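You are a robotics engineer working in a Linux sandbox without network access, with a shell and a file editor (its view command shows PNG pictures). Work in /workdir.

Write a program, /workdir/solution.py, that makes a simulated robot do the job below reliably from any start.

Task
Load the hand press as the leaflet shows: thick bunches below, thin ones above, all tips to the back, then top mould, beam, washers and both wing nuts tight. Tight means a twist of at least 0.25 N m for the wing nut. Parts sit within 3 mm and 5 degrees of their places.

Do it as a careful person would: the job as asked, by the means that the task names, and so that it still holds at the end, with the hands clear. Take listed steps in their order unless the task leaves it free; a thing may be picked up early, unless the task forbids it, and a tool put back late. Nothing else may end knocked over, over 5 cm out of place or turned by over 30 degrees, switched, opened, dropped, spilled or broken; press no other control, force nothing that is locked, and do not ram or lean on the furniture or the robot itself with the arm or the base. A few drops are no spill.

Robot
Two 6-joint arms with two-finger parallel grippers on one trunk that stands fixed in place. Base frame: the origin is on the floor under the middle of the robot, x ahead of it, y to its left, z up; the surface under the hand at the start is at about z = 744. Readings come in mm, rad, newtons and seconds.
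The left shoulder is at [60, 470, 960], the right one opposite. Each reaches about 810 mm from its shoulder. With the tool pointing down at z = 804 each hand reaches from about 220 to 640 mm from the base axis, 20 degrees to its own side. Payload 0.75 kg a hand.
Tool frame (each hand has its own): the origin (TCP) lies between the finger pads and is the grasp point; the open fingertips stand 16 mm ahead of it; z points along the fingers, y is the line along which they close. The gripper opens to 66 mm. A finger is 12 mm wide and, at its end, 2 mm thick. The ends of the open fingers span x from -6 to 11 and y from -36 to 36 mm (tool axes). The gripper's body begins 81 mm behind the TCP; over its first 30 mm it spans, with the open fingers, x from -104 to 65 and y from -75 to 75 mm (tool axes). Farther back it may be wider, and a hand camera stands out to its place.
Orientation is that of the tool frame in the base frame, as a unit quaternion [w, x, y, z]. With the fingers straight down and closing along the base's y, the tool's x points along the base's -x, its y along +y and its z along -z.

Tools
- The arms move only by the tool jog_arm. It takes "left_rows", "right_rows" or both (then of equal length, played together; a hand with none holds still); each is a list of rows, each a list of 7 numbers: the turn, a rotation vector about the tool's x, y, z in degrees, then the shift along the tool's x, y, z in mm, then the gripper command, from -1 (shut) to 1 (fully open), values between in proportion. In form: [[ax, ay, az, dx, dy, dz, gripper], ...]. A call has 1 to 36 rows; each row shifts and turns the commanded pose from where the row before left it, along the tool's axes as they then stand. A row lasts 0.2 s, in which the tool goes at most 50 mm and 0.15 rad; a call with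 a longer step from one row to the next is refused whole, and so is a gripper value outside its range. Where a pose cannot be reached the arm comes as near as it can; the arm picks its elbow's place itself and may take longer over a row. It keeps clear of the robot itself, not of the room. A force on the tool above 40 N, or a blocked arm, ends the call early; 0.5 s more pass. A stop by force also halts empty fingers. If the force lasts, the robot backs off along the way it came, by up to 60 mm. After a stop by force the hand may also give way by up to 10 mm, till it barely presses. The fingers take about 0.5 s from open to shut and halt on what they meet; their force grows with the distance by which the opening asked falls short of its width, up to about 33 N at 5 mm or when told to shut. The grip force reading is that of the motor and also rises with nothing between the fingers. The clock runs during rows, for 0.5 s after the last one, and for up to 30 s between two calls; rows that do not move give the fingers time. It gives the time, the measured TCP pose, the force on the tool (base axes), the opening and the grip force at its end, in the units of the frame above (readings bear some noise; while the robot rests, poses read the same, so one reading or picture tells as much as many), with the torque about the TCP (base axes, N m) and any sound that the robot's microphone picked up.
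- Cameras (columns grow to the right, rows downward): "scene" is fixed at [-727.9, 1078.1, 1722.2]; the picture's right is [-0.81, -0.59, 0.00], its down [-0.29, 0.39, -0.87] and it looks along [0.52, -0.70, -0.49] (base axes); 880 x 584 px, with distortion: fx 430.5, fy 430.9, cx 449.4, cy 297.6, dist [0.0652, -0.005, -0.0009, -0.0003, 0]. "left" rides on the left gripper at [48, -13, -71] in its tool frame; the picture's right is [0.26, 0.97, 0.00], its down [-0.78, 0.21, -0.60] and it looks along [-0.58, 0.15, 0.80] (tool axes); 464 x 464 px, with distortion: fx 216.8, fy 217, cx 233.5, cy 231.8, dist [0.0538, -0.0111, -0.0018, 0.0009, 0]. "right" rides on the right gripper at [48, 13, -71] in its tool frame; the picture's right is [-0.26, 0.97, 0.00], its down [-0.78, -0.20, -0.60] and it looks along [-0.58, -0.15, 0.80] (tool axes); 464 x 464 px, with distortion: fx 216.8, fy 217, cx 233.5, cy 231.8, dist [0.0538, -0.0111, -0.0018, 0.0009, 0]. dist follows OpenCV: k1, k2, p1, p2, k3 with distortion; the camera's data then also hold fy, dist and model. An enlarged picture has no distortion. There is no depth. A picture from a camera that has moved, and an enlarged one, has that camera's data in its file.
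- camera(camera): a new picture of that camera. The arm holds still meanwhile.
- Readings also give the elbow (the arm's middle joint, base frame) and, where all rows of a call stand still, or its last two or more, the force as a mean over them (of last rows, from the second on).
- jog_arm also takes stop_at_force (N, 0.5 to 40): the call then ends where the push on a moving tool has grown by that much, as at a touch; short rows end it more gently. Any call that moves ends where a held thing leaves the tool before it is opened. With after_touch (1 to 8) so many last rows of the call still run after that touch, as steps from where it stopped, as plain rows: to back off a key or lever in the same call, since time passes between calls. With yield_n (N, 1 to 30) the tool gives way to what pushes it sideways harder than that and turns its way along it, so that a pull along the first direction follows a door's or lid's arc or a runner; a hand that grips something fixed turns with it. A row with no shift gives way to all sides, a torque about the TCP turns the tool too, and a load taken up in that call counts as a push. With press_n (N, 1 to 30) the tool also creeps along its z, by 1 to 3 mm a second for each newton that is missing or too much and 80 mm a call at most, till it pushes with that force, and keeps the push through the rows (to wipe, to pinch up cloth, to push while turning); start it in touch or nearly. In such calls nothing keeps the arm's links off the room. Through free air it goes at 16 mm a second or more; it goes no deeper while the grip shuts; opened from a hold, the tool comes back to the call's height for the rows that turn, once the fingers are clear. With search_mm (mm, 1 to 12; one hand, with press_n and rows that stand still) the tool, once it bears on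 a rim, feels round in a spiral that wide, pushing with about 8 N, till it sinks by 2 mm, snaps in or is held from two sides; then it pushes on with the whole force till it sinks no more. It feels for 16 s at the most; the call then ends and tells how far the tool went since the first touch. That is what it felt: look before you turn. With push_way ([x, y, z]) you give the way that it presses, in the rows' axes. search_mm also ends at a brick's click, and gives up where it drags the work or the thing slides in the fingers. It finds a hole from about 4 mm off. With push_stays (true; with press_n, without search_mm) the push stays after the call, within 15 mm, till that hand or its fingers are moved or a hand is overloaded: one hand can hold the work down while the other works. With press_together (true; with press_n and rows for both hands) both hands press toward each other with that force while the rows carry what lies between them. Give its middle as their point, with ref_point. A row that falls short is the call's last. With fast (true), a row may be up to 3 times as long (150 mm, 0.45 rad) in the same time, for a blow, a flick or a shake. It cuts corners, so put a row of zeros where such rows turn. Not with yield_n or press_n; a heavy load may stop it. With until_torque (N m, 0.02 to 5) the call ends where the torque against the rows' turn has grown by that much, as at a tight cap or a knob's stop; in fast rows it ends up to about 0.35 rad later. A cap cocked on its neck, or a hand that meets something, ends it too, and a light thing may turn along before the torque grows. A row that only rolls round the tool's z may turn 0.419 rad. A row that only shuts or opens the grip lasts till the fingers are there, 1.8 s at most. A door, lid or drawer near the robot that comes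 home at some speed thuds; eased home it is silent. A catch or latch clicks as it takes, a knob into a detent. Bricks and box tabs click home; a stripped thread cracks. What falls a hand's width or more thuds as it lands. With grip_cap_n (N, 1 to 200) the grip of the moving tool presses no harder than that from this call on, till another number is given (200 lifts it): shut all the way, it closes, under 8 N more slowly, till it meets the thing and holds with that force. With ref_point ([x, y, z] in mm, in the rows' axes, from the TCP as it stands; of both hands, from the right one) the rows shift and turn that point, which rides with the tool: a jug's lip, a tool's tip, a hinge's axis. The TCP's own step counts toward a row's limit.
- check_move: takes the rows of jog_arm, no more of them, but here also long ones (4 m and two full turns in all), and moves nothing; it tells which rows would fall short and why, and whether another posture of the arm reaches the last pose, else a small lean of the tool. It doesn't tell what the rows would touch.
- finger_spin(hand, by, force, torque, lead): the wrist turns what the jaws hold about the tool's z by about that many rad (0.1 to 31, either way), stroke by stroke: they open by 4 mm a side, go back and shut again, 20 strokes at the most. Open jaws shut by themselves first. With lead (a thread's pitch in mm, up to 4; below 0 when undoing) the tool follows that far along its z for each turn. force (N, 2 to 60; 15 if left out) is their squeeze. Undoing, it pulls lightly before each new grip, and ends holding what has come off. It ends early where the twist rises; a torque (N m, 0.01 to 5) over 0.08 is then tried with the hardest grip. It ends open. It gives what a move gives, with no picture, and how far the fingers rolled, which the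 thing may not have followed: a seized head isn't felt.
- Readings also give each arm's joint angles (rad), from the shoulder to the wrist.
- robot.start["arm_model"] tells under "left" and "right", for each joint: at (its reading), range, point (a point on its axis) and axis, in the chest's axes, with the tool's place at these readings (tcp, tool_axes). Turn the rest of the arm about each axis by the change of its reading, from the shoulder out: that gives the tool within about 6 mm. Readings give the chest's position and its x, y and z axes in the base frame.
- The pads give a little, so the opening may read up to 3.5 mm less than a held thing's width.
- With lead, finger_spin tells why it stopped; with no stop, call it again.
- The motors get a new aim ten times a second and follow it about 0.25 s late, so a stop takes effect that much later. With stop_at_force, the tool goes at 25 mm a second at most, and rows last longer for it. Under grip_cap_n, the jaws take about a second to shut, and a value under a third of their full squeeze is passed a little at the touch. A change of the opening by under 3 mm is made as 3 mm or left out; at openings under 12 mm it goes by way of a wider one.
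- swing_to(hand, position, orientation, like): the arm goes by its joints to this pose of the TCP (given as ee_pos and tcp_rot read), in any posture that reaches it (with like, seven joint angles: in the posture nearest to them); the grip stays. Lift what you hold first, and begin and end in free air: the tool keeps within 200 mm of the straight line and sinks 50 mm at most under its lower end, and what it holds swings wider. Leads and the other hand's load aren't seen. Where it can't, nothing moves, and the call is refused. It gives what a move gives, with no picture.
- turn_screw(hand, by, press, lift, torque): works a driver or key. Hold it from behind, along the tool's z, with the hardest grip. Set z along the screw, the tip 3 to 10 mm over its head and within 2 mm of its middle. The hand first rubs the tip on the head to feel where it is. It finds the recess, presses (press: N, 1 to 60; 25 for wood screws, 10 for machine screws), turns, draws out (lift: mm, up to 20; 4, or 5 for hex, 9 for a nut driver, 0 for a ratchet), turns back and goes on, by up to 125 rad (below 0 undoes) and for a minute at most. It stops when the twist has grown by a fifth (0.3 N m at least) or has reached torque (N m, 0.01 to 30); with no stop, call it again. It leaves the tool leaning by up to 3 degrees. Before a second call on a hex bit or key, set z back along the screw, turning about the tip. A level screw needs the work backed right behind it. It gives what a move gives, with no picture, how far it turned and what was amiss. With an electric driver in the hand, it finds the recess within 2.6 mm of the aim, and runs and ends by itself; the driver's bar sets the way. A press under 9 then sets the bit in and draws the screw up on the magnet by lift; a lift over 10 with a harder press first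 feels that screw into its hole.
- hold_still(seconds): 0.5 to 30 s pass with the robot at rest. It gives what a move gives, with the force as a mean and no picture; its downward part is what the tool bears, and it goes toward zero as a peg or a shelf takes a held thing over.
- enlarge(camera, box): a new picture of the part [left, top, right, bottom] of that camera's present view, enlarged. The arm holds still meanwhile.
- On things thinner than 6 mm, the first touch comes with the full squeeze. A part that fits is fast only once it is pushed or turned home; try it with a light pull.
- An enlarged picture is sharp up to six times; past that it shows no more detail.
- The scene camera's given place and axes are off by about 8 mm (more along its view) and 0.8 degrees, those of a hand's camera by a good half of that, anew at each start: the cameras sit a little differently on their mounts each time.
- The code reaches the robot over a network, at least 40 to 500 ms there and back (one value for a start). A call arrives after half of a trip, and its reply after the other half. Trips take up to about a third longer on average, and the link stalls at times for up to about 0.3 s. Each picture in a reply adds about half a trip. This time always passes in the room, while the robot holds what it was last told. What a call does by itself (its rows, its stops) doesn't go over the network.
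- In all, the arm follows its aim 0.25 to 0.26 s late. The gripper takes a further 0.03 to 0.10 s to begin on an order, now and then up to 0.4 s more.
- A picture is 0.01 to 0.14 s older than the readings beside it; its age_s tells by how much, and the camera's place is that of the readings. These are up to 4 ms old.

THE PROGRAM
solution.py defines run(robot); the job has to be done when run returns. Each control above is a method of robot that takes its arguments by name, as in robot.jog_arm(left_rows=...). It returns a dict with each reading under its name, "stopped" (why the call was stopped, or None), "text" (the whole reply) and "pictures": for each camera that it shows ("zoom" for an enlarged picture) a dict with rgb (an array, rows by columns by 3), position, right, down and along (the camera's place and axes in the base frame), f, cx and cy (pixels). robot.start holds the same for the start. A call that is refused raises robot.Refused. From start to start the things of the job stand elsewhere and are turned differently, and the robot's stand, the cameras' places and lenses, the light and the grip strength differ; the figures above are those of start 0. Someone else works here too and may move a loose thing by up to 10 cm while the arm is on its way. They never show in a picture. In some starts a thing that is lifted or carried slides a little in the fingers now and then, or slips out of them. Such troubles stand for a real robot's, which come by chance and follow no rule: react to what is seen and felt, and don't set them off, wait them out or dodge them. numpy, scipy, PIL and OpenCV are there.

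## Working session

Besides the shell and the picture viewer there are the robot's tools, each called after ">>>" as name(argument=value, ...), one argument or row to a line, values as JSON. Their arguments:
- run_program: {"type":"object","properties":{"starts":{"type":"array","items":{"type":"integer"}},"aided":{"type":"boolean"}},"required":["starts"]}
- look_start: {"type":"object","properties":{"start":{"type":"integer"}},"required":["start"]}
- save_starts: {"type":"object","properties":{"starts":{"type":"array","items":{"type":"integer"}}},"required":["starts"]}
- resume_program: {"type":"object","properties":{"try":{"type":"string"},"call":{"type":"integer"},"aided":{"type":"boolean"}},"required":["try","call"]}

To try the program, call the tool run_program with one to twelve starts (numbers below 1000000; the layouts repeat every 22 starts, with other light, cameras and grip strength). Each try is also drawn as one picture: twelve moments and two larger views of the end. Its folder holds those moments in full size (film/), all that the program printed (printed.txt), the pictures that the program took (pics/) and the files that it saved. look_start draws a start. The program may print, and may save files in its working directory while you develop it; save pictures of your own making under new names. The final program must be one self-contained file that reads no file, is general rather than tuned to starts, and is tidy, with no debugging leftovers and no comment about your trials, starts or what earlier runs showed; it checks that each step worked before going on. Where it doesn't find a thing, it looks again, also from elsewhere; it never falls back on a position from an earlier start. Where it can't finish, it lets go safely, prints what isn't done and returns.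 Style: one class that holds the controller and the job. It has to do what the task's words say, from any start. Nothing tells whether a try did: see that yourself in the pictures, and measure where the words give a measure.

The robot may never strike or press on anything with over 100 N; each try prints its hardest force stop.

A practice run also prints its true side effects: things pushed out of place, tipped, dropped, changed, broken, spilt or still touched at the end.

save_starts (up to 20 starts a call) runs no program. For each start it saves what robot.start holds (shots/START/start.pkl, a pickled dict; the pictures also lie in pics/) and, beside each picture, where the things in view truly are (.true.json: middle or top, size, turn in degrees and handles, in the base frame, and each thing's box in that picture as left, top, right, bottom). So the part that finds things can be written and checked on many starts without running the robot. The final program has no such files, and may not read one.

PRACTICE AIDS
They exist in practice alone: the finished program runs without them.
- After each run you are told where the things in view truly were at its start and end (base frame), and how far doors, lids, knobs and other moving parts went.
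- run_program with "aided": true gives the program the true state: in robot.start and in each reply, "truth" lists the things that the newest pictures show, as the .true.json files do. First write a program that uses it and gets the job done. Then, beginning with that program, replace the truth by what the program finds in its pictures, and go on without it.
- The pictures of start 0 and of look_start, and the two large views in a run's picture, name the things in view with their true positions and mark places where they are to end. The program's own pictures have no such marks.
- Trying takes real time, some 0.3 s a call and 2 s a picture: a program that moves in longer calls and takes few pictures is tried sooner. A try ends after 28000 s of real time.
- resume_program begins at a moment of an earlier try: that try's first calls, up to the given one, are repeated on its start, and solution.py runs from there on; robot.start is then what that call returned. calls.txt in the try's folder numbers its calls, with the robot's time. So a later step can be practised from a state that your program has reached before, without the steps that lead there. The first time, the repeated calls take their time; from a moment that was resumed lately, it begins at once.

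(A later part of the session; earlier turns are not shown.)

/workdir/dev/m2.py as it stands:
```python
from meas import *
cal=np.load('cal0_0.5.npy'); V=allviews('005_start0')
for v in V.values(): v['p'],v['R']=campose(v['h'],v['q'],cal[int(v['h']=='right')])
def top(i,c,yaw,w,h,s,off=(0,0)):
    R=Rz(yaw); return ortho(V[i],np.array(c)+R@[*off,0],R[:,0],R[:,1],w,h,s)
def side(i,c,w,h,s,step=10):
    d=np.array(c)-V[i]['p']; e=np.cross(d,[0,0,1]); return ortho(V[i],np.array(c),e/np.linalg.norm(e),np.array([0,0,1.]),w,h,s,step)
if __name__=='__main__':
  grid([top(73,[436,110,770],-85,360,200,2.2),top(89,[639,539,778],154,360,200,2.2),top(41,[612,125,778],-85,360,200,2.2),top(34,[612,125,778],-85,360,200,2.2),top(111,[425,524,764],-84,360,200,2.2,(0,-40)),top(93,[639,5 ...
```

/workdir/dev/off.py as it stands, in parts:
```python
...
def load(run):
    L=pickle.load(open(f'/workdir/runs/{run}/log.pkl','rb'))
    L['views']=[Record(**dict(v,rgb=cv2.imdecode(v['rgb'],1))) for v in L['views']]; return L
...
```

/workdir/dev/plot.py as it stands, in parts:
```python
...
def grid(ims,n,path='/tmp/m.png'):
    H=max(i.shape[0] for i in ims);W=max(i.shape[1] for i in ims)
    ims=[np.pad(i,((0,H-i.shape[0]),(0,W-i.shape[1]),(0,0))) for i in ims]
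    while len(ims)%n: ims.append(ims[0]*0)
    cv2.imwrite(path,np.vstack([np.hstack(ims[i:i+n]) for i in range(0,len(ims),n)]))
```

```bash
cd /workdir; ls dev dev/parts runs; for f in dev/parts/*.py; do echo "#### $f"; cat $f; done
```

```text
dev:
V5.pkl
a1.py
a2.py
a3.py
a4.py
a5.py
a6.py
a7.py
a8.py
base0.py
build.py
cal0_0.5.npy
cal0_0.npy
dbg.py
e1.py
e2.py
e3.py
kin0.py
log.txt
m2.py
m3.py
m4.py
m5.py
meas.py
off.py
parts
plot.py
sfm.py
sfm_004_start0.pkl
sfm_004_start6.pkl
t1.py

dev/parts:
00_head.py
05_util.py
10_arm.py
20_view.py

runs:
002_start0
003_start0
004_start0
004_start6
005_start0
006_start0
006_start1
006_start11
006_start12
006_start14
006_start17
006_start2
006_start3
006_start4
006_start5
006_start6
006_start8
#### dev/parts/00_head.py
"""Loads a cigar hand press with two camera-guided arms.

Lengths are in mm and angles in rad. A pose is a 4 x 4 matrix in the base frame.
"""
from types import SimpleNamespace as Record

import cv2
import numpy as np
from scipy.linalg import block_diag
from scipy.sparse import coo_matrix
from scipy.sparse.csgraph import connected_components
from scipy.spatial.transform import Rotation

HANDS = ("left", "right")
SIDE = {"left": 1, "right": -1}
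OTHER = {"left": "right", "right": "left"}
X, Y, Z = np.eye(3)
DOWN = np.diag([-1.0, 1.0, -1.0])

# The arm: link lengths, and each joint's usual lead over its reading and its friction band.
JOINTS = [0, 1, 3, 4, 5, 6]
UPPER_ARM = np.array([59.55, 0.0, 300.0])
FOREARM = 300.0
WRIST = 199.744
LEAD = np.array([0.006, -0.007, 0.0, -0.014, -0.001, 0.008])
SLACK = np.array([0.003, 0.013, 0.007, 0.005, 0.005, 0.005])
OPEN = 66.0

# What is calibrated for each arm, with its likely size: joint offsets (6), the camera's shift
# and turn on its mount (6), and the shift and tilt of the arm's base (5).
ARM_SPREAD = np.array([0.02, 0.01, 0.01, 0.06, 0.03, 0.05] + [4.0] * 3 + [0.008] * 3
                      + [4.0] * 3 + [0.005] * 2)
VIEW_SPREAD = np.array([0.3] * 3 + [0.001] * 3)

#### dev/parts/05_util.py

def rot_x(a):
    c, s = np.cos(a), np.sin(a)
    return np.array([[1, 0, 0], [0, c, -s], [0, s, c]])


def rot_y(a):
    c, s = np.cos(a), np.sin(a)
    return np.array([[c, 0, s], [0, 1, 0], [-s, 0, c]])


def rot_z(a):
    c, s = np.cos(a), np.sin(a)
    return np.array([[c, -s, 0], [s, c, 0], [0, 0, 1]])


def rot(vector):
    """The rotation matrix of a rotation vector."""
    return cv2.Rodrigues(np.array(vector, float))[0]


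def rotvec(matrix):
    return Rotation.from_matrix(matrix[:3, :3]).as_rotvec()


def frame(position=(0, 0, 0), rotation=np.eye(3)):
    pose = np.eye(4)
    pose[:3, :3] = rotation
    pose[:3, 3] = position
    return pose


def inverse(pose):
    return frame(-pose[:3, 3] @ pose[:3, :3], pose[:3, :3].T)


def apply(pose, points):
    return np.asarray(points, float) @ pose[:3, :3].T + pose[:3, 3]


def moved(pose, shift=(0, 0, 0), turn=(0, 0, 0)):
    """The pose shifted, and turned about its own origin, both in base axes."""
    return frame(pose[:3, 3] + shift, rot(turn) @ pose[:3, :3])


def gap(start, goal):
    """The shift and the turn that `moved` needs to get from one pose to another."""
    return np.r_[goal[:3, 3] - start[:3, 3], rotvec(goal[:3, :3] @ start[:3, :3].T)]


def blend(start, goal, share):
    step = gap(start, goal) * share
    return moved(start, step[:3], step[3:])


def norm(vectors):
    return np.linalg.norm(vectors, axis=-1)


def unit(vectors):
    vectors = np.asarray(vectors, float)
    return vectors / (norm(vectors)[..., None] + 1e-12)


def skew(vectors):
    """The cross-product matrix of each vector."""
    return np.cross(np.eye(3), np.asarray(vectors)[..., None, :])


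def wrap(angle, period=2 * np.pi):
    return (angle + period / 2) % period - period / 2


def heading(vector):
    return np.arctan2(vector[1], vector[0])

#### dev/parts/10_arm.py

class PressLoader:
    """The controller for both arms and the job of loading the press."""

    def __init__(self, robot):
        self.robot = robot
        self.reading = dict(robot.start)
        self.arms = {}
        for hand in HANDS:
            model = robot.start["arm_model"][hand]
            shoulder = np.round(np.add(model["point"][1], robot.start["chest position"]))
            arm = Record(shoulder=shoulder, limits=np.array(model["range"])[JOINTS],
                         error=np.zeros(len(ARM_SPREAD)), lead=LEAD.copy(), slack=SLACK.copy(),
                         grip=OPEN, held=None)
            self.arms[hand] = arm
            arm.q = self.read_joints(hand)
            arm.aim = arm.q.copy()
            camera = self.stated_pose(robot.start["pictures"][hand])
            arm.mount = inverse(self.chain(hand, arm.q)[0]) @ camera
        self.things = {}

    # ------------------------------------------------------------------ kinematics

    def chain(self, hand, q):
        """The tool's pose as the motors see it, and a point and the axis of each joint."""
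        sign, shoulder = -SIDE[hand], self.arms[hand].shoulder
        waist = rot_z(sign * q[0])
        elbow = shoulder + waist @ rot_y(q[1]) @ UPPER_ARM
        forearm = waist @ rot_y(q[1] + q[2]) @ rot_z(sign * q[3])
        wrist = elbow + FOREARM * forearm[:, 2]
        tool = forearm @ rot_y(q[4]) @ rot_z(sign * q[5])
        points = np.array([shoulder, shoulder, elbow, wrist, wrist, wrist])
        axes = np.array([sign * Z, waist[:, 1], waist[:, 1], sign * forearm[:, 2], forearm[:, 1],
                         sign * tool[:, 2]])
        return frame(wrist + WRIST * tool[:, 2], tool), points, axes

    def base_error(self, hand, error):
        shoulder, tilt = self.arms[hand].shoulder, rot([error[15], error[16], 0])
        return frame(shoulder + error[12:15] - tilt @ shoulder, tilt)

    def tool_at(self, hand, q, error=None):
        """Where the tool truly is at these joint readings."""
        error = self.arms[hand].error if error is None else error
        return self.base_error(hand, error) @ self.chain(hand, q + error[:6])[0]

    def tool(self, hand):
        return self.tool_at(hand, self.arms[hand].q)

    def mount(self, hand, error=None):
        """The hand camera's true pose in the tool's frame."""
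        error = self.arms[hand].error if error is None else error
        return moved(self.arms[hand].mount, error[6:9], error[9:12])

    def solve(self, hand, pose, near=None):
        """The joint readings that truly put the tool at a pose, or None if it is out of reach."""
        arm, sign = self.arms[hand], -SIDE[hand]
        pose = inverse(self.base_error(hand, arm.error)) @ pose
        wrist = pose[:3, 3] - WRIST * pose[:3, 2] - arm.shoulder
        upper, crank = np.hypot(UPPER_ARM[0], UPPER_ARM[2]), np.arctan2(UPPER_ARM[0], UPPER_ARM[2])
        cosine = (wrist @ wrist - upper ** 2 - FOREARM ** 2) / (2 * upper * FOREARM)
        if abs(cosine) > 0.997:
            return None
        bend, waist = np.arccos(cosine), heading(wrist)
        lean = (np.arctan2(np.hypot(wrist[0], wrist[1]), wrist[2])
                - np.arctan2(FOREARM * np.sin(bend), upper + FOREARM * cosine))
        m = (rot_z(waist) @ rot_y(lean + bend)).T @ pose[:3, :3]
        options = []
        for flip in (1, -1):
            q = np.array([sign * waist, lean - crank, bend + crank,
                          sign * np.arctan2(flip * m[1, 2], flip * m[0, 2]),
                          flip * np.arccos(min(1.0, m[2, 2])),
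                          sign * np.arctan2(flip * m[2, 1], -flip * m[2, 0])]) - arm.error[:6]
            if np.all(q > arm.limits[:, 0] + 0.05) and np.all(q < arm.limits[:, 1] - 0.05):
                options.append(q)
            if near is None:
                return options[0] if options else None
        return min(options, key=lambda q: np.abs(q - near).sum(), default=None)

    def read_joints(self, hand):
        """The joint angles, sharpened by the finer readings of the tool's and the elbow's places."""
        q = np.array(self.reading[hand + "_joint angles"])[JOINTS]
        pose, points, axes = self.chain(hand, q)
        turn = Rotation.from_quat(np.roll(self.reading[hand + "_tcp_rot"], -1)).as_matrix()
        elbow = np.cross(axes, points[2] - points).T * [1, 1, 0, 0, 0, 0]
        slopes = np.vstack([np.cross(axes, pose[:3, 3] - points).T, axes.T, elbow, np.eye(6)])
        misses = np.r_[gap(pose, frame(self.reading[hand + "_ee_pos"], turn)),
                       self.reading[hand + "_elbow"] - points[2], np.zeros(6)]
        noise = np.repeat([0.05, 0.0007, 0.05, 0.0006, 0.0006], 3)
        return q + np.linalg.lstsq(slopes / noise[:, None], misses / noise, rcond=None)[0]

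    # ------------------------------------------------------------------ motion

    def call(self, name, **arguments):
        reply = getattr(self.robot, name)(**arguments)
        if "left_ee_pos" in reply:
            self.reading = reply
            for hand in HANDS:
                self.arms[hand].q = self.read_joints(hand)
        return reply

    def opening(self, hand):
        return self.reading[hand + "_opening"]

    def rows(self, hand, aims):
        """The jog rows that take a hand's commanded pose through these joint angles."""
        arm = self.arms[hand]
        poses = [self.chain(hand, q)[0] for q in [arm.aim, *aims]]
        steps = [inverse(a) @ b for a, b in zip(poses, poses[1:])]
        return [np.round([*np.degrees(rotvec(step)), *step[:3, 3], 2 * arm.grip / OPEN - 1], 6).tolist()
                for step in steps]

    def drive(self, aims, **options):
        """Plays joint aims, a row each, on one or both hands. False if the robot stopped early."""
        count = len(next(iter(aims.values())))
        for first in range(0, count, 36):
            part = {hand: path[first:first + 36] for hand, path in aims.items()}
            rows = {hand + "_rows": self.rows(hand, path) for hand, path in part.items()}
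            stopped = self.call("jog_arm", **rows, **options)["stopped"]
            for hand, path in part.items():
                self.arms[hand].aim = self.arms[hand].q.copy() if stopped else np.array(path[-1])
            if stopped:
                return False
        return True

    def follow(self, paths, free=True, rest=0, **options):
        """Follows joint paths, aiming past each joint's friction.

        In free air, what is missed at the end corrects the lead for later moves.
        """
        aims, ways = {}, {}
        for hand, path in paths.items():
            arm = self.arms[hand]
            ways[hand] = self.friction_ways(arm.q, path)
            aimed = np.array(path) + arm.lead + arm.slack * ways[hand]
            aims[hand] = [*aimed] + [aimed[-1]] * rest
        if not self.drive(aims, **options):
            return False
        for hand, path in paths.items():
            if free:
                arm = self.arms[hand]
                arm.lead += 0.6 * np.abs(ways[hand][-1]) * np.clip(path[-1] - arm.q, -0.04, 0.04)
        return True

    @staticmethod
    def friction_ways(start, path, width=0.0015):
        """For each step and joint, the side (-1 to 1) from which the joint is being dragged."""
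        way, ways = np.zeros(6), []
        for step in np.diff([start, *path], axis=0):
            way = np.clip(way + step / width, -1, 1)
            ways.append(way)
        return np.array(ways)

    def joint_line(self, hand, start, goal, count=None):
        """A straight path in joint space, in steps that fit into jog rows."""
        return list(np.linspace(start, goal, (count or self.row_count(hand, start, goal)) + 1)[1:])

    def row_count(self, hand, start, goal):
        poses = [self.chain(hand, q)[0] for q in np.linspace(start, goal, 7)]
        steps = np.array([gap(a, b) for a, b in zip(poses, poses[1:])])
        return int(6 * max(norm(steps[:, :3]).max() / 26, norm(steps[:, 3:]).max() / 0.1)) + 1

#### dev/parts/20_view.py
    # ------------------------------------------------------------------ pictures

    @staticmethod
    def stated_pose(picture):
        axes = np.column_stack([picture["right"], picture["down"], picture["along"]])
        return frame(picture["position"], Rotation.from_matrix(axes).as_matrix())

    def make_view(self, hand, picture):
        """A picture together with the joint readings and the true camera pose that go with it."""
        arm = self.arms[hand]
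        pose, points, axes = self.chain(hand, arm.q)
        slopes = np.vstack([np.cross(axes, pose[:3, 3] - points).T, 200 * axes.T])
        drift = gap(pose, self.stated_pose(picture) @ inverse(arm.mount)) * np.repeat([1, 200], 3)
        q = arm.q + np.linalg.solve(slopes.T @ slopes + 900 * np.eye(6), slopes.T @ drift)
        return Record(hand=hand, q=q, rgb=np.ascontiguousarray(picture["rgb"], np.uint8),
                      focal=np.array([picture["f"], picture.get("fy", picture["f"])]),
                      centre=np.array([picture["cx"], picture["cy"]]) - 0.5,
                      dist=np.array(picture.get("dist", np.zeros(5)), float),
                      opening=self.opening(hand), pose=self.tool_at(hand, q) @ self.mount(hand))

    def look(self, hand):
        return self.make_view(hand, self.call("camera", camera=hand)["pictures"][hand])
```

```bash
cd /workdir/dev; for f in build.py dbg.py off.py plot.py t1.py; do echo "#### $f"; cat $f; done
```

```text
#### build.py
import sys,glob,pickle,zlib,base64
def source(): return ''.join(open(f).read() for f in sorted(glob.glob('/workdir/dev/parts/*.py')))
if __name__=='__main__':
    s=source()
    if len(sys.argv)>1:
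        s+=open('/workdir/dev/dbg.py').read()+'\nSTATE=None\n'
        if len(sys.argv)>2:
            m=pickle.load(open(f'/workdir/runs/{sys.argv[2]}/log.pkl','rb'))['marks'][sys.argv[3]]
            s+='STATE=%r\n'%base64.b64encode(zlib.compress(m)); print('resume at call',pickle.loads(m)['ncall'])
        s+=open(sys.argv[1]).read()
    compile(s,'solution.py','exec'); open('/workdir/solution.py','w').write(s)
#### dbg.py


import pickle, time, traceback, base64, zlib
np.set_printoptions(precision=2, suppress=True, linewidth=200)
class Dbg(PressLoader):
    def __init__(s, robot, state=None):
        s.ncall = 0; s.log = []; s.vlog = []; s.txt = open('log.txt', 'w'); s.marks = {}
        if state is None: super().__init__(robot)
        else:
            s.__dict__.update(pickle.loads(zlib.decompress(base64.b64decode(state)))); s.robot = robot
    def call(s, name, **k):
        t = time.time(); r = super().call(name, **k); s.ncall += 1
        s.log.append(dict(n=s.ncall, name=name, k={a: b for a, b in k.items() if 'rows' not in a}, wall=time.time() - t, r={a: b for a, b in r.items() if a not in ('pictures', 'text')}, q={h: s.arms[h].q.copy() for h in HANDS}))
        if r.get('stopped'): s.say('STOPPED', r['stopped'])
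        if 'truth' in r: s.truth = r['truth']
        return r
    def make_view(s, hand, picture):
        v = super().make_view(hand, picture); v.n = s.ncall
        d = dict(v.__dict__); d['rgb'] = cv2.imencode('.jpg', v.rgb, [cv2.IMWRITE_JPEG_QUALITY, 96, cv2.IMWRITE_JPEG_SAMPLING_FACTOR, cv2.IMWRITE_JPEG_SAMPLING_FACTOR_444])[1]; s.vlog.append(d); return v
    def say(s, *a): print('[%d %.0fs]' % (s.ncall, s.reading['clock']), *a, file=s.txt, flush=True)
    def mark(s, name):
        s.marks[name] = pickle.dumps({k: v for k, v in s.__dict__.items() if k not in ('robot', 'log', 'vlog', 'txt', 'marks')}); s.say('MARK', name)
    def finish(s, **extra):
        pickle.dump(dict(log=s.log, views=s.vlog, marks=s.marks, start=s.robot.start, **extra), open('log.pkl', 'wb'))
#### off.py
"""offline helpers: from off import *"""
import os; os.environ['OPENBLAS_NUM_THREADS']='1'
import build, sys, glob, json, types
open('/tmp/sol_%d.py'%os.getpid(),'w').write(build.source()); exec(compile(build.source(),'/tmp/sol_%d.py'%os.getpid(),'exec'))
import pickle, time
from plot import *
np.set_printoptions(precision=2,suppress=True,linewidth=200)
def load(run):
    L=pickle.load(open(f'/workdir/runs/{run}/log.pkl','rb'))
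    L['views']=[Record(**dict(v,rgb=cv2.imdecode(v['rgb'],1))) for v in L['views']]; return L
def fresh(start): return PressLoader(Record(start=start))
def restore(L,name):
    d=PressLoader.__new__(PressLoader); d.__dict__.update(pickle.loads(L['marks'][name])); return d
S12=[0,1,2,3,4,5,6,8,11,12,14,17]
#### plot.py
import numpy as np, cv2
COL=[(200,0,0),(0,0,220),(0,150,0),(0,140,220),(180,0,180),(0,0,0),(150,150,0),(90,90,90)]
def plot(series,title='',w=300,h=240,line=True):
    im=np.full((h,w,3),255,np.uint8)
    X=np.concatenate([np.asarray(s[0],float) for s in series]);Y=np.concatenate([np.asarray(s[1],float) for s in series])
    x0,x1,y0,y1=X.min(),X.max()+1e-9,Y.min(),Y.max()+1e-9
    T=lambda x,y:(int(40+(x-x0)/(x1-x0)*(w-50)),int(h-20-(y-y0)/(y1-y0)*(h-40)))
    if y0<0<y1: cv2.line(im,T(x0,0),T(x1,0),(200,200,200))
    if x0<0<x1: cv2.line(im,T(0,y0),T(0,y1),(200,200,200))
    for i,(x,y) in enumerate(series):
        P=[T(a,b) for a,b in zip(x,y)]
        for p in P: cv2.circle(im,p,1 if line else 2,COL[i%8],-1)
        if line: cv2.polylines(im,[np.array(P)],False,COL[i%8],1,cv2.LINE_AA)
    f=lambda t,p:cv2.putText(im,t,p,0,0.38,(0,0,0),1,cv2.LINE_AA)
    f(title,(60,12));f('%.3g'%y1,(0,24));f('%.3g'%y0,(0,h-20));f('%.3g'%x0,(35,h-5));f('%.3g'%x1,(w-40,h-5))
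    return im
def grid(ims,n,path='/tmp/m.png'):
    H=max(i.shape[0] for i in ims);W=max(i.shape[1] for i in ims)
    ims=[np.pad(i,((0,H-i.shape[0]),(0,W-i.shape[1]),(0,0))) for i in ims]
    while len(ims)%n: ims.append(ims[0]*0)
    cv2.imwrite(path,np.vstack([np.hstack(ims[i:i+n]) for i in range(0,len(ims),n)]))
#### t1.py
SURVEY=[(430,170,1000,-25,40,165),(400,200,985,-30,15,95),(330,330,1000,-20,0,20),(380,470,985,0,15,-70),(480,520,1000,0,36,-165),(620,450,975,-10,55,-150),(470,330,975,-70,65,-160),(330,380,990,40,50,-120),(330,400,1000,-20,30,135),(540,330,1000,-10,50,160)]
def run(robot):
    d=Dbg(robot); tr=[]
    for h in HANDS: d.make_view(h,robot.start['pictures'][h])
    def go(goal,**k):
        n=max(d.row_count(h,d.arms[h].q,goal[h]) for h in goal)
        d.follow({h:d.joint_line(h,d.arms[h].q,goal[h],n) for h in goal},**k)
        for h in goal: tr.append((h,d.ncall,n,goal[h],d.arms[h].aim.copy(),d.arms[h].q.copy()))
    for i,(x,y,z,az,pitch,roll) in enumerate(SURVEY):
        goal={}
        for h in HANDS:
            s=SIDE[h]; a,p,r=np.radians([az*s,pitch,roll*s])
            goal[h]=d.solve(h,frame([x,y*s,z],rot_z(a)@rot_y(-p)@DOWN@rot_z(r))); d.arms[h].grip=[66,24,66,44][i%4] if i<4 else 66
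        if robot.start.get('dry'): print(goal['left']); continue
        go(goal,rest=2)
        for h in HANDS: d.look(h)
    if robot.start.get('dry'): return
    rng=np.random.default_rng(0)
    for i in range(10):
        goal={h:d.solve(h,frame(np.array([740,520*SIDE[h],900])+rng.uniform(-12,12,3)*[1,1,2],rot_y(-0.6)@DOWN@rot_z(1))) for h in HANDS}
        for j in range(5): go(goal,rest=i%2)
    d.finish(tr=tr)
```

View /workdir/start0/pics/000_scene.png

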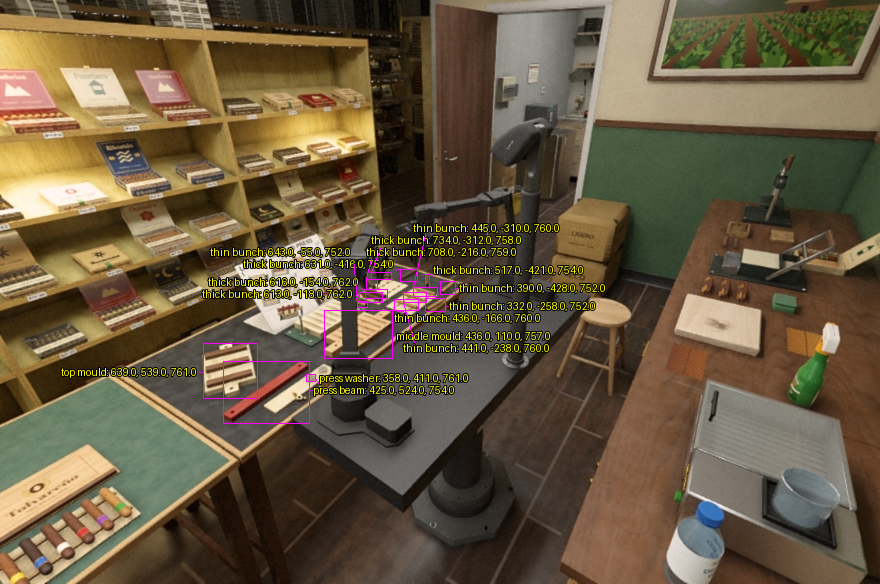

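```bash
cd /workdir/dev; cat > v1.py <<'E'
from off import *
L=load('006_start'+sys.argv[1])
V=L['views']
ims=[cv2.resize(v.rgb[...,::-1],(310,310),interpolation=cv2.INTER_AREA) for v in V if v.hand=='left']+[np.zeros((310,310,3),np.uint8)]+[cv2.resize(v.rgb[...,::-1],(310,310),interpolation=cv2.INTER_AREA) for v in V if v.hand=='right']
grid(ims,6)
E
python3 v1.py 0; cat sfm.py; cat m3.py
```

```text
exec(open('base0.py').read()); exec(open('kin0.py').read())
from plot import *
import sys
from scipy.sparse import coo_matrix
from scipy.sparse.csgraph import connected_components
np.set_printoptions(precision=2,suppress=True,linewidth=200)
def skew(v):
    z=np.zeros(len(v)); return np.stack([z,-v[:,2],v[:,1],v[:,2],z,-v[:,0],-v[:,1],v[:,0],z],1).reshape(-1,3,3)
def views(path):
    V=[]
    for n,a,r in pickle.load(open(path,'rb')):
        for h in ('left','right'):
            if h in r['pictures']:
                c=r['pictures'][h]; V.append(dict(h=h,c=c,q=Kin(h).read(r),R=np.c_[c['right'],c['down'],c['along']],p=c['position'].copy(),r=r))
    return V
def sfm(V):
    sift=cv2.SIFT_create(1500,contrastThreshold=0.02)
    for h in ('left','right'):
        G=np.array([v['c']['rgb'].max(2) for v in V if v['h']==h]); m=np.percentile(G,80,axis=0)>70
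        m=cv2.erode(m.astype(np.uint8),np.ones((11,11)))
        for v in V:
            if v['h']!=h: continue
            c=v['c']; g=cv2.cvtColor(c['rgb'],cv2.COLOR_RGB2GRAY); kp,d=cv2.SIFT_create(1500,3,0.02,10,1.6,cv2.CV_32F,True).detectAndCompute(g,m)
            K=np.array([[c['f'],0,c['cx']],[0,c['fy'],c['cy']],[0,0,1]])
            v['x']=cv2.undistortPointsIter(np.array([k.pt for k in kp])[:,None]+OFF,K,c['dist'],None,None,(3,30,1e-9))[:,0]; v['d']=np.sqrt(d/d.sum(1)[:,None]); v['sz']=np.array([k.size for k in kp])
            U,_,W=np.linalg.svd(v['R']); v['R']=U@W
    off=np.r_[0,np.cumsum([len(v['x']) for v in V])]; A=[];Bb=[]
    for i,a in enumerate(V):
        for j,b in enumerate(V[:i]):
            S=a['d']@b['d'].T; k=S.argmax(1); s1=S.max(1); mut=S.argmax(0)[k]==np.arange(len(k)); S[np.arange(len(k)),k]=0
            ok=np.where(mut&((1-s1)<0.6*(1-S.max(1))))[0]
            ra=np.c_[a['x'][ok],np.ones(len(ok))]@a['R'].T; rb=np.c_[b['x'][k[ok]],np.ones(len(ok))]@b['R'].T
            t=a['p']-b['p']; e=np.cross(ra,rb)@t/np.linalg.norm(t)/np.linalg.norm(ra,axis=1)/np.linalg.norm(rb,axis=1)
            ok=ok[np.abs(e)<0.12]
            if len(ok)<15: continue
            E,m=cv2.findEssentialMat(a['x'][ok],b['x'][k[ok]],np.eye(3),cv2.RANSAC,0.99,1.2/217)
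            if m is None or m.sum()<13: continue
            ok=ok[m.ravel()>0]; A+=list(off[i]+ok); Bb+=list(off[j]+k[ok])
    n,lab=connected_components(coo_matrix((np.ones(len(A)),(A,Bb)),shape=(off[-1],)*2),directed=False)
    ci=np.repeat(np.arange(len(V)),np.diff(off)); x=np.vstack([v['x'] for v in V]); sz=np.concatenate([v['sz'] for v in V])
    ok=np.bincount(lab)[lab]>=3; ci,x,sz=ci[ok],x[ok],sz[ok]; pi=np.unique(lab[ok],return_inverse=True)[1]
    R=np.array([v['R'] for v in V]); p=np.array([v['p'] for v in V]); p0=p.copy(); N=pi.max()+1; M=len(V)
    d=np.einsum('nij,nj->ni',R[ci],np.c_[x,np.ones(len(x))]); d/=np.linalg.norm(d,axis=1)[:,None]
    Pm=np.eye(3)-d[:,:,None]*d[:,None]; H=np.zeros((N,3,3)); g=np.zeros((N,3))
    guess=p[ci]+d*np.clip((750-p[ci,2])/np.minimum(d[:,2],-0.01),100,900)[:,None]
    np.add.at(H,pi,Pm+0.02*np.eye(3)); np.add.at(g,pi,np.einsum('nij,nj->ni',Pm,p[ci])+0.02*guess); X=np.linalg.solve(H,g[...,None])[...,0]
    for it,sc in enumerate([20]*5+[8]*5+[3]*5+[1]*5+[0.6]*15):
        Y=np.einsum('nji,nj->ni',R[ci],X[pi]-p[ci]); z=np.maximum(Y[:,2],30); u=Y[:,:2]/z[:,None]; e=(x-u)*217
        w=(Y[:,2]>30)/(1+(e**2).sum(1)/sc**2)**2/(1+(sz/6)**2)
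        D=np.zeros((len(x),2,3)); D[:,0,0]=D[:,1,1]=1; D[:,:,2]=-u; D*=217/z[:,None,None]
        JX=D@R[ci].transpose(0,2,1); JC=np.concatenate([-JX,D@skew(Y)],2)
        H=np.zeros((N,3,3))+1e-5*np.eye(3); g=np.zeros((N,3)); np.add.at(H,pi,w[:,None,None]*JX.transpose(0,2,1)@JX); np.add.at(g,pi,w[:,None]*np.einsum('nij,ni->nj',JX,e))
        W=np.zeros((M,N,6,3)); np.add.at(W,(ci,pi),w[:,None,None]*JC.transpose(0,2,1)@JX)
        U=np.zeros((M,6,6)); gc=np.zeros((M,6)); np.add.at(U,ci,w[:,None,None]*JC.transpose(0,2,1)@JC); np.add.at(gc,ci,w[:,None]*np.einsum('nij,ni->nj',JC,e))
        U+=np.diag([1e-3]*3+[1]*3); gc[:,:3]+=1e-3*(p0-p)
        Hi=np.linalg.inv(H); WH=(W@Hi).transpose(0,2,1,3).reshape(6*M,-1); W=W.transpose(0,2,1,3).reshape(6*M,-1)
        from scipy.linalg import block_diag
        S=block_diag(*U)-WH@W.T; dc=np.linalg.solve(S,gc.ravel()-WH@g.ravel())
        X+=np.einsum('nij,nj->ni',Hi,g-(dc@W).reshape(N,3)); dc=dc.reshape(M,6); p+=dc[:,:3]; R=R@rv(dc[:,3:])
    en=np.linalg.norm(e,axis=1); print('obs',len(x),'pts',N,'inl',(en<1).mean(),'med',np.median(en),np.bincount(ci[en<1]))
    return dict(R=R,p=p,X=X,S=S,ci=ci,pi=pi,x=x,en=en)
if __name__=='__main__':
  OFF=float(sys.argv[1])
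  for run in sys.argv[2:]:
    V=views(f'../runs/{run}/log.pkl'); r=sfm(V); pickle.dump(r,open(f'sfm_{run}.pkl','wb'))
  grid([cv2.resize(v['c']['rgb'][:,:,::-1],(300,300),interpolation=cv2.INTER_AREA) for v in V[2:14]],6)
from m2 import *
from scipy.ndimage import map_coordinates
def poly(P,z,step,closed=True):
    P=np.array(P,float); Q=np.roll(P,-1,0); o=[];t=[]
    for i,(a,b) in enumerate(zip(P,Q)):
        if i==len(P)-1 and not closed: break
        n=step[i] if hasattr(step,'__len__') else step
        for f in (np.arange(n)+1)/(n+1): o.append([*(a+f*(b-a)),z]); t.append([*((b-a)/np.linalg.norm(b-a)),0])
    return np.array(o),np.array(t)
def circ(x,y,z,r,sg,n=16):
    a=np.arange(n)*2*np.pi/n; return np.c_[x+r*np.cos(a),y+r*np.sin(a),a*0+z],sg*np.c_[-np.sin(a),np.cos(a),a*0]
def cat(L): return np.vstack([l[0] for l in L]),np.vstack([l[1] for l in L])
def grooves(d,z): return [poly([[x-d['gw'],d['g0']],[x-d['gw'],30],[x-3,d['g1']],[x+3,d['g1']],[x+d['gw'],30],[x+d['gw'],d['g0']]],z,[8,0,1,0,8,3]) for x in (np.arange(6)-2.5)*d['pitch']]
def eared(d,z):
    a,b,e,w=d['a'],d['b'],d['e'],d['w']
    return [poly([[-a,-b],[a,-b],[a,-w],[e,-w],[e,w],[a,w],[a,b],[-a,b],[-a,w],[-e,w],[-e,-w],[-a,-w]],z,[20,6,6,5,6,6]*2)]+[circ(s*d['hx'],0,z,d['hr'],-1) for s in(1,-1)]
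def rect(x,a,b,z,n=(12,8)): return poly([[x-a,-b],[x+a,-b],[x+a,b],[x-a,b]],z,list(n)*2)
def m_mid(d,cam): return cat(eared(d,0)+grooves(d,0))
def m_beam(d,cam): return cat([rect(0,d['a'],d['b'],0,(25,5))]+[circ(s*d['hx'],0,0,d['hr'],-1) for s in(1,-1)])
def m_top(d,cam): return cat(eared(d,0)+[rect(x*d['rx'],d['ra'],d['rb'],d['rz'],(3,10)) for x in(-1,0,1)])
def m_press(d,cam):
    L=[rect(0,d['a'],d['b'],0,(20,14)),rect(0,d['pa'],d['pb'],d['pz'])]+grooves(d,0)
    for s in(1,-1):
        c=np.array([s*d['hx'],0,0]); e=np.cross(c-cam,[0,0,1]); e/=np.linalg.norm(e); z=np.linspace(0,95,16)[:,None]*[0,0,1]
        L+=[(c+z+k*e*d['rr'],z*0+[0,0,1]) for k in(1,-1)]+[circ(c[0],0,d['rh'],d['rt'],1)]
    return cat(L)
def edges(v,X,T,reach):
    u=proj(v,X); t=proj(v,X+0.1*T)-u; t/=np.linalg.norm(t,axis=1)[:,None]+1e-9; n=np.c_[-t[:,1],t[:,0]]
    im=cv2.GaussianBlur(v['c']['rgb'].astype(np.float32),(0,0),0.8); s=np.arange(-reach-2,reach+2.1,0.5)
    P=sum(cv2.remap(im,(u[:,None]+k*t[:,None]+s[None,:,None]*n[:,None]).astype(np.float32),None,cv2.INTER_CUBIC) for k in(-2,0,2))/3
    g=np.linalg.norm(P[:,3:]-P[:,:-3],axis=2); s=(s[3:]+s[:-3])/2; k=(g*np.exp(-0.5*(s/reach)**2))[:,1:-1].argmax(1)+1; i=np.arange(len(k))
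    a,b,c=g[i,k-1],g[i,k],g[i,k+1]; o=s[k]+0.25*(a-c)/np.minimum(a-2*b+c,-1e-3)
    ok=(b>=a)&(b>=c)&(b>9)&(u.min(1)>8)&(u.max(1)<455)&(P.max(2).min(1)>12)
    return u+o[:,None]*n,n,ok
def fit(tag,model,pose,d,show):
    vs=[v for v in V.values() if v['tag']==tag]; keys=list(d); grp=np.cumsum([not v['zoom'] for v in vs])-1; G=grp.max()+1
    x=np.r_[pose,0,0,list(d.values()),np.zeros(6*G)]
    def pts(x,j):
        v=vs[j]; y=x[len(x)-6*G:].reshape(-1,6)[grp[j]]; w=dict(v,p=v['p']+y[:3]*0.4,R=v['R']@rv(y[3:]*0.002)); R=Rz(x[3])@Rx(x[4])@Ry(x[5])
        X,T=model(dict(zip(keys,x[6:])),R.T@(v['p']-x[:3])); return w,X@R.T+x[:3],T@R.T
    for mm in (3,2,1,0.7):
        E=[]
        for j,v in enumerate(vs): E.append(edges(*pts(x,j),max(2,mm*v['c']['f']/250)))
        def res(x): return np.concatenate([((proj(*pts(x,j)[:2])-e[0])*e[1]).sum(1)[e[2]]/(1+vs[j]['c']['f']/1000) for j,e in enumerate(E)]+[x[-6*G:]*0.5])
        for it in range(3):
            r=res(x); J=np.array([(res(x+e*0.01)-r)/0.01 for e in np.eye(len(x))]).T if it==0 else J; w=1/(1+(r/(0.4*mm))**2); w[-6*G:]=1
            x=x-np.linalg.solve(J.T@(J*w[:,None])+1e-3*np.eye(len(x)),J.T@(w*r))
    print(tag,x[:6],np.median(abs(r)),{k:round(float(a),2) for k,a in zip(keys,x[6:])},np.std(x[-6*G:]))
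    ims=[]
    for j,v in enumerate(vs):
        if v['i'] in show:
            im=v['c']['rgb'][:,:,::-1].copy()
            for u in proj(*pts(x,j)[:2]):
                if abs(u).max()<999: cv2.circle(im,tuple(np.round(u).astype(int)),1,(255,0,0),-1)
            ims.append(im)
    for j,v in enumerate(vs): v.update(pts(x,j)[0])
    return ims
if __name__=='__main__':
  ims=fit('mid',m_mid,[435,116,770,-85],dict(a=111,b=75,e=172,w=20,hx=131,hr=5.8,gw=8.5,g0=-66,g1=66,pitch=35),[])
  ims+=fit('beam',m_beam,[421,530,764,-83.8],dict(a=150,b=19,hx=131,hr=5.8),[])
  ims+=fit('top',m_top,[632.5,547,762,154.8],dict(a=111,b=75,e=150,w=20,hx=131,hr=5.8,rx=85,ra=13,rb=67,rz=16),[89])
  ims+=fit('press',m_press,[607.5,134,780,-85.6],dict(a=111,b=75,pa=160,pb=80,pz=-26,hx=131,rr=5,rh=104,rt=4.3,gw=10.5,g0=-66,g1=66,pitch=35),[34,35,42,50,56])
  grid(ims,3); pickle.dump(V,open('V5.pkl','wb'))
```

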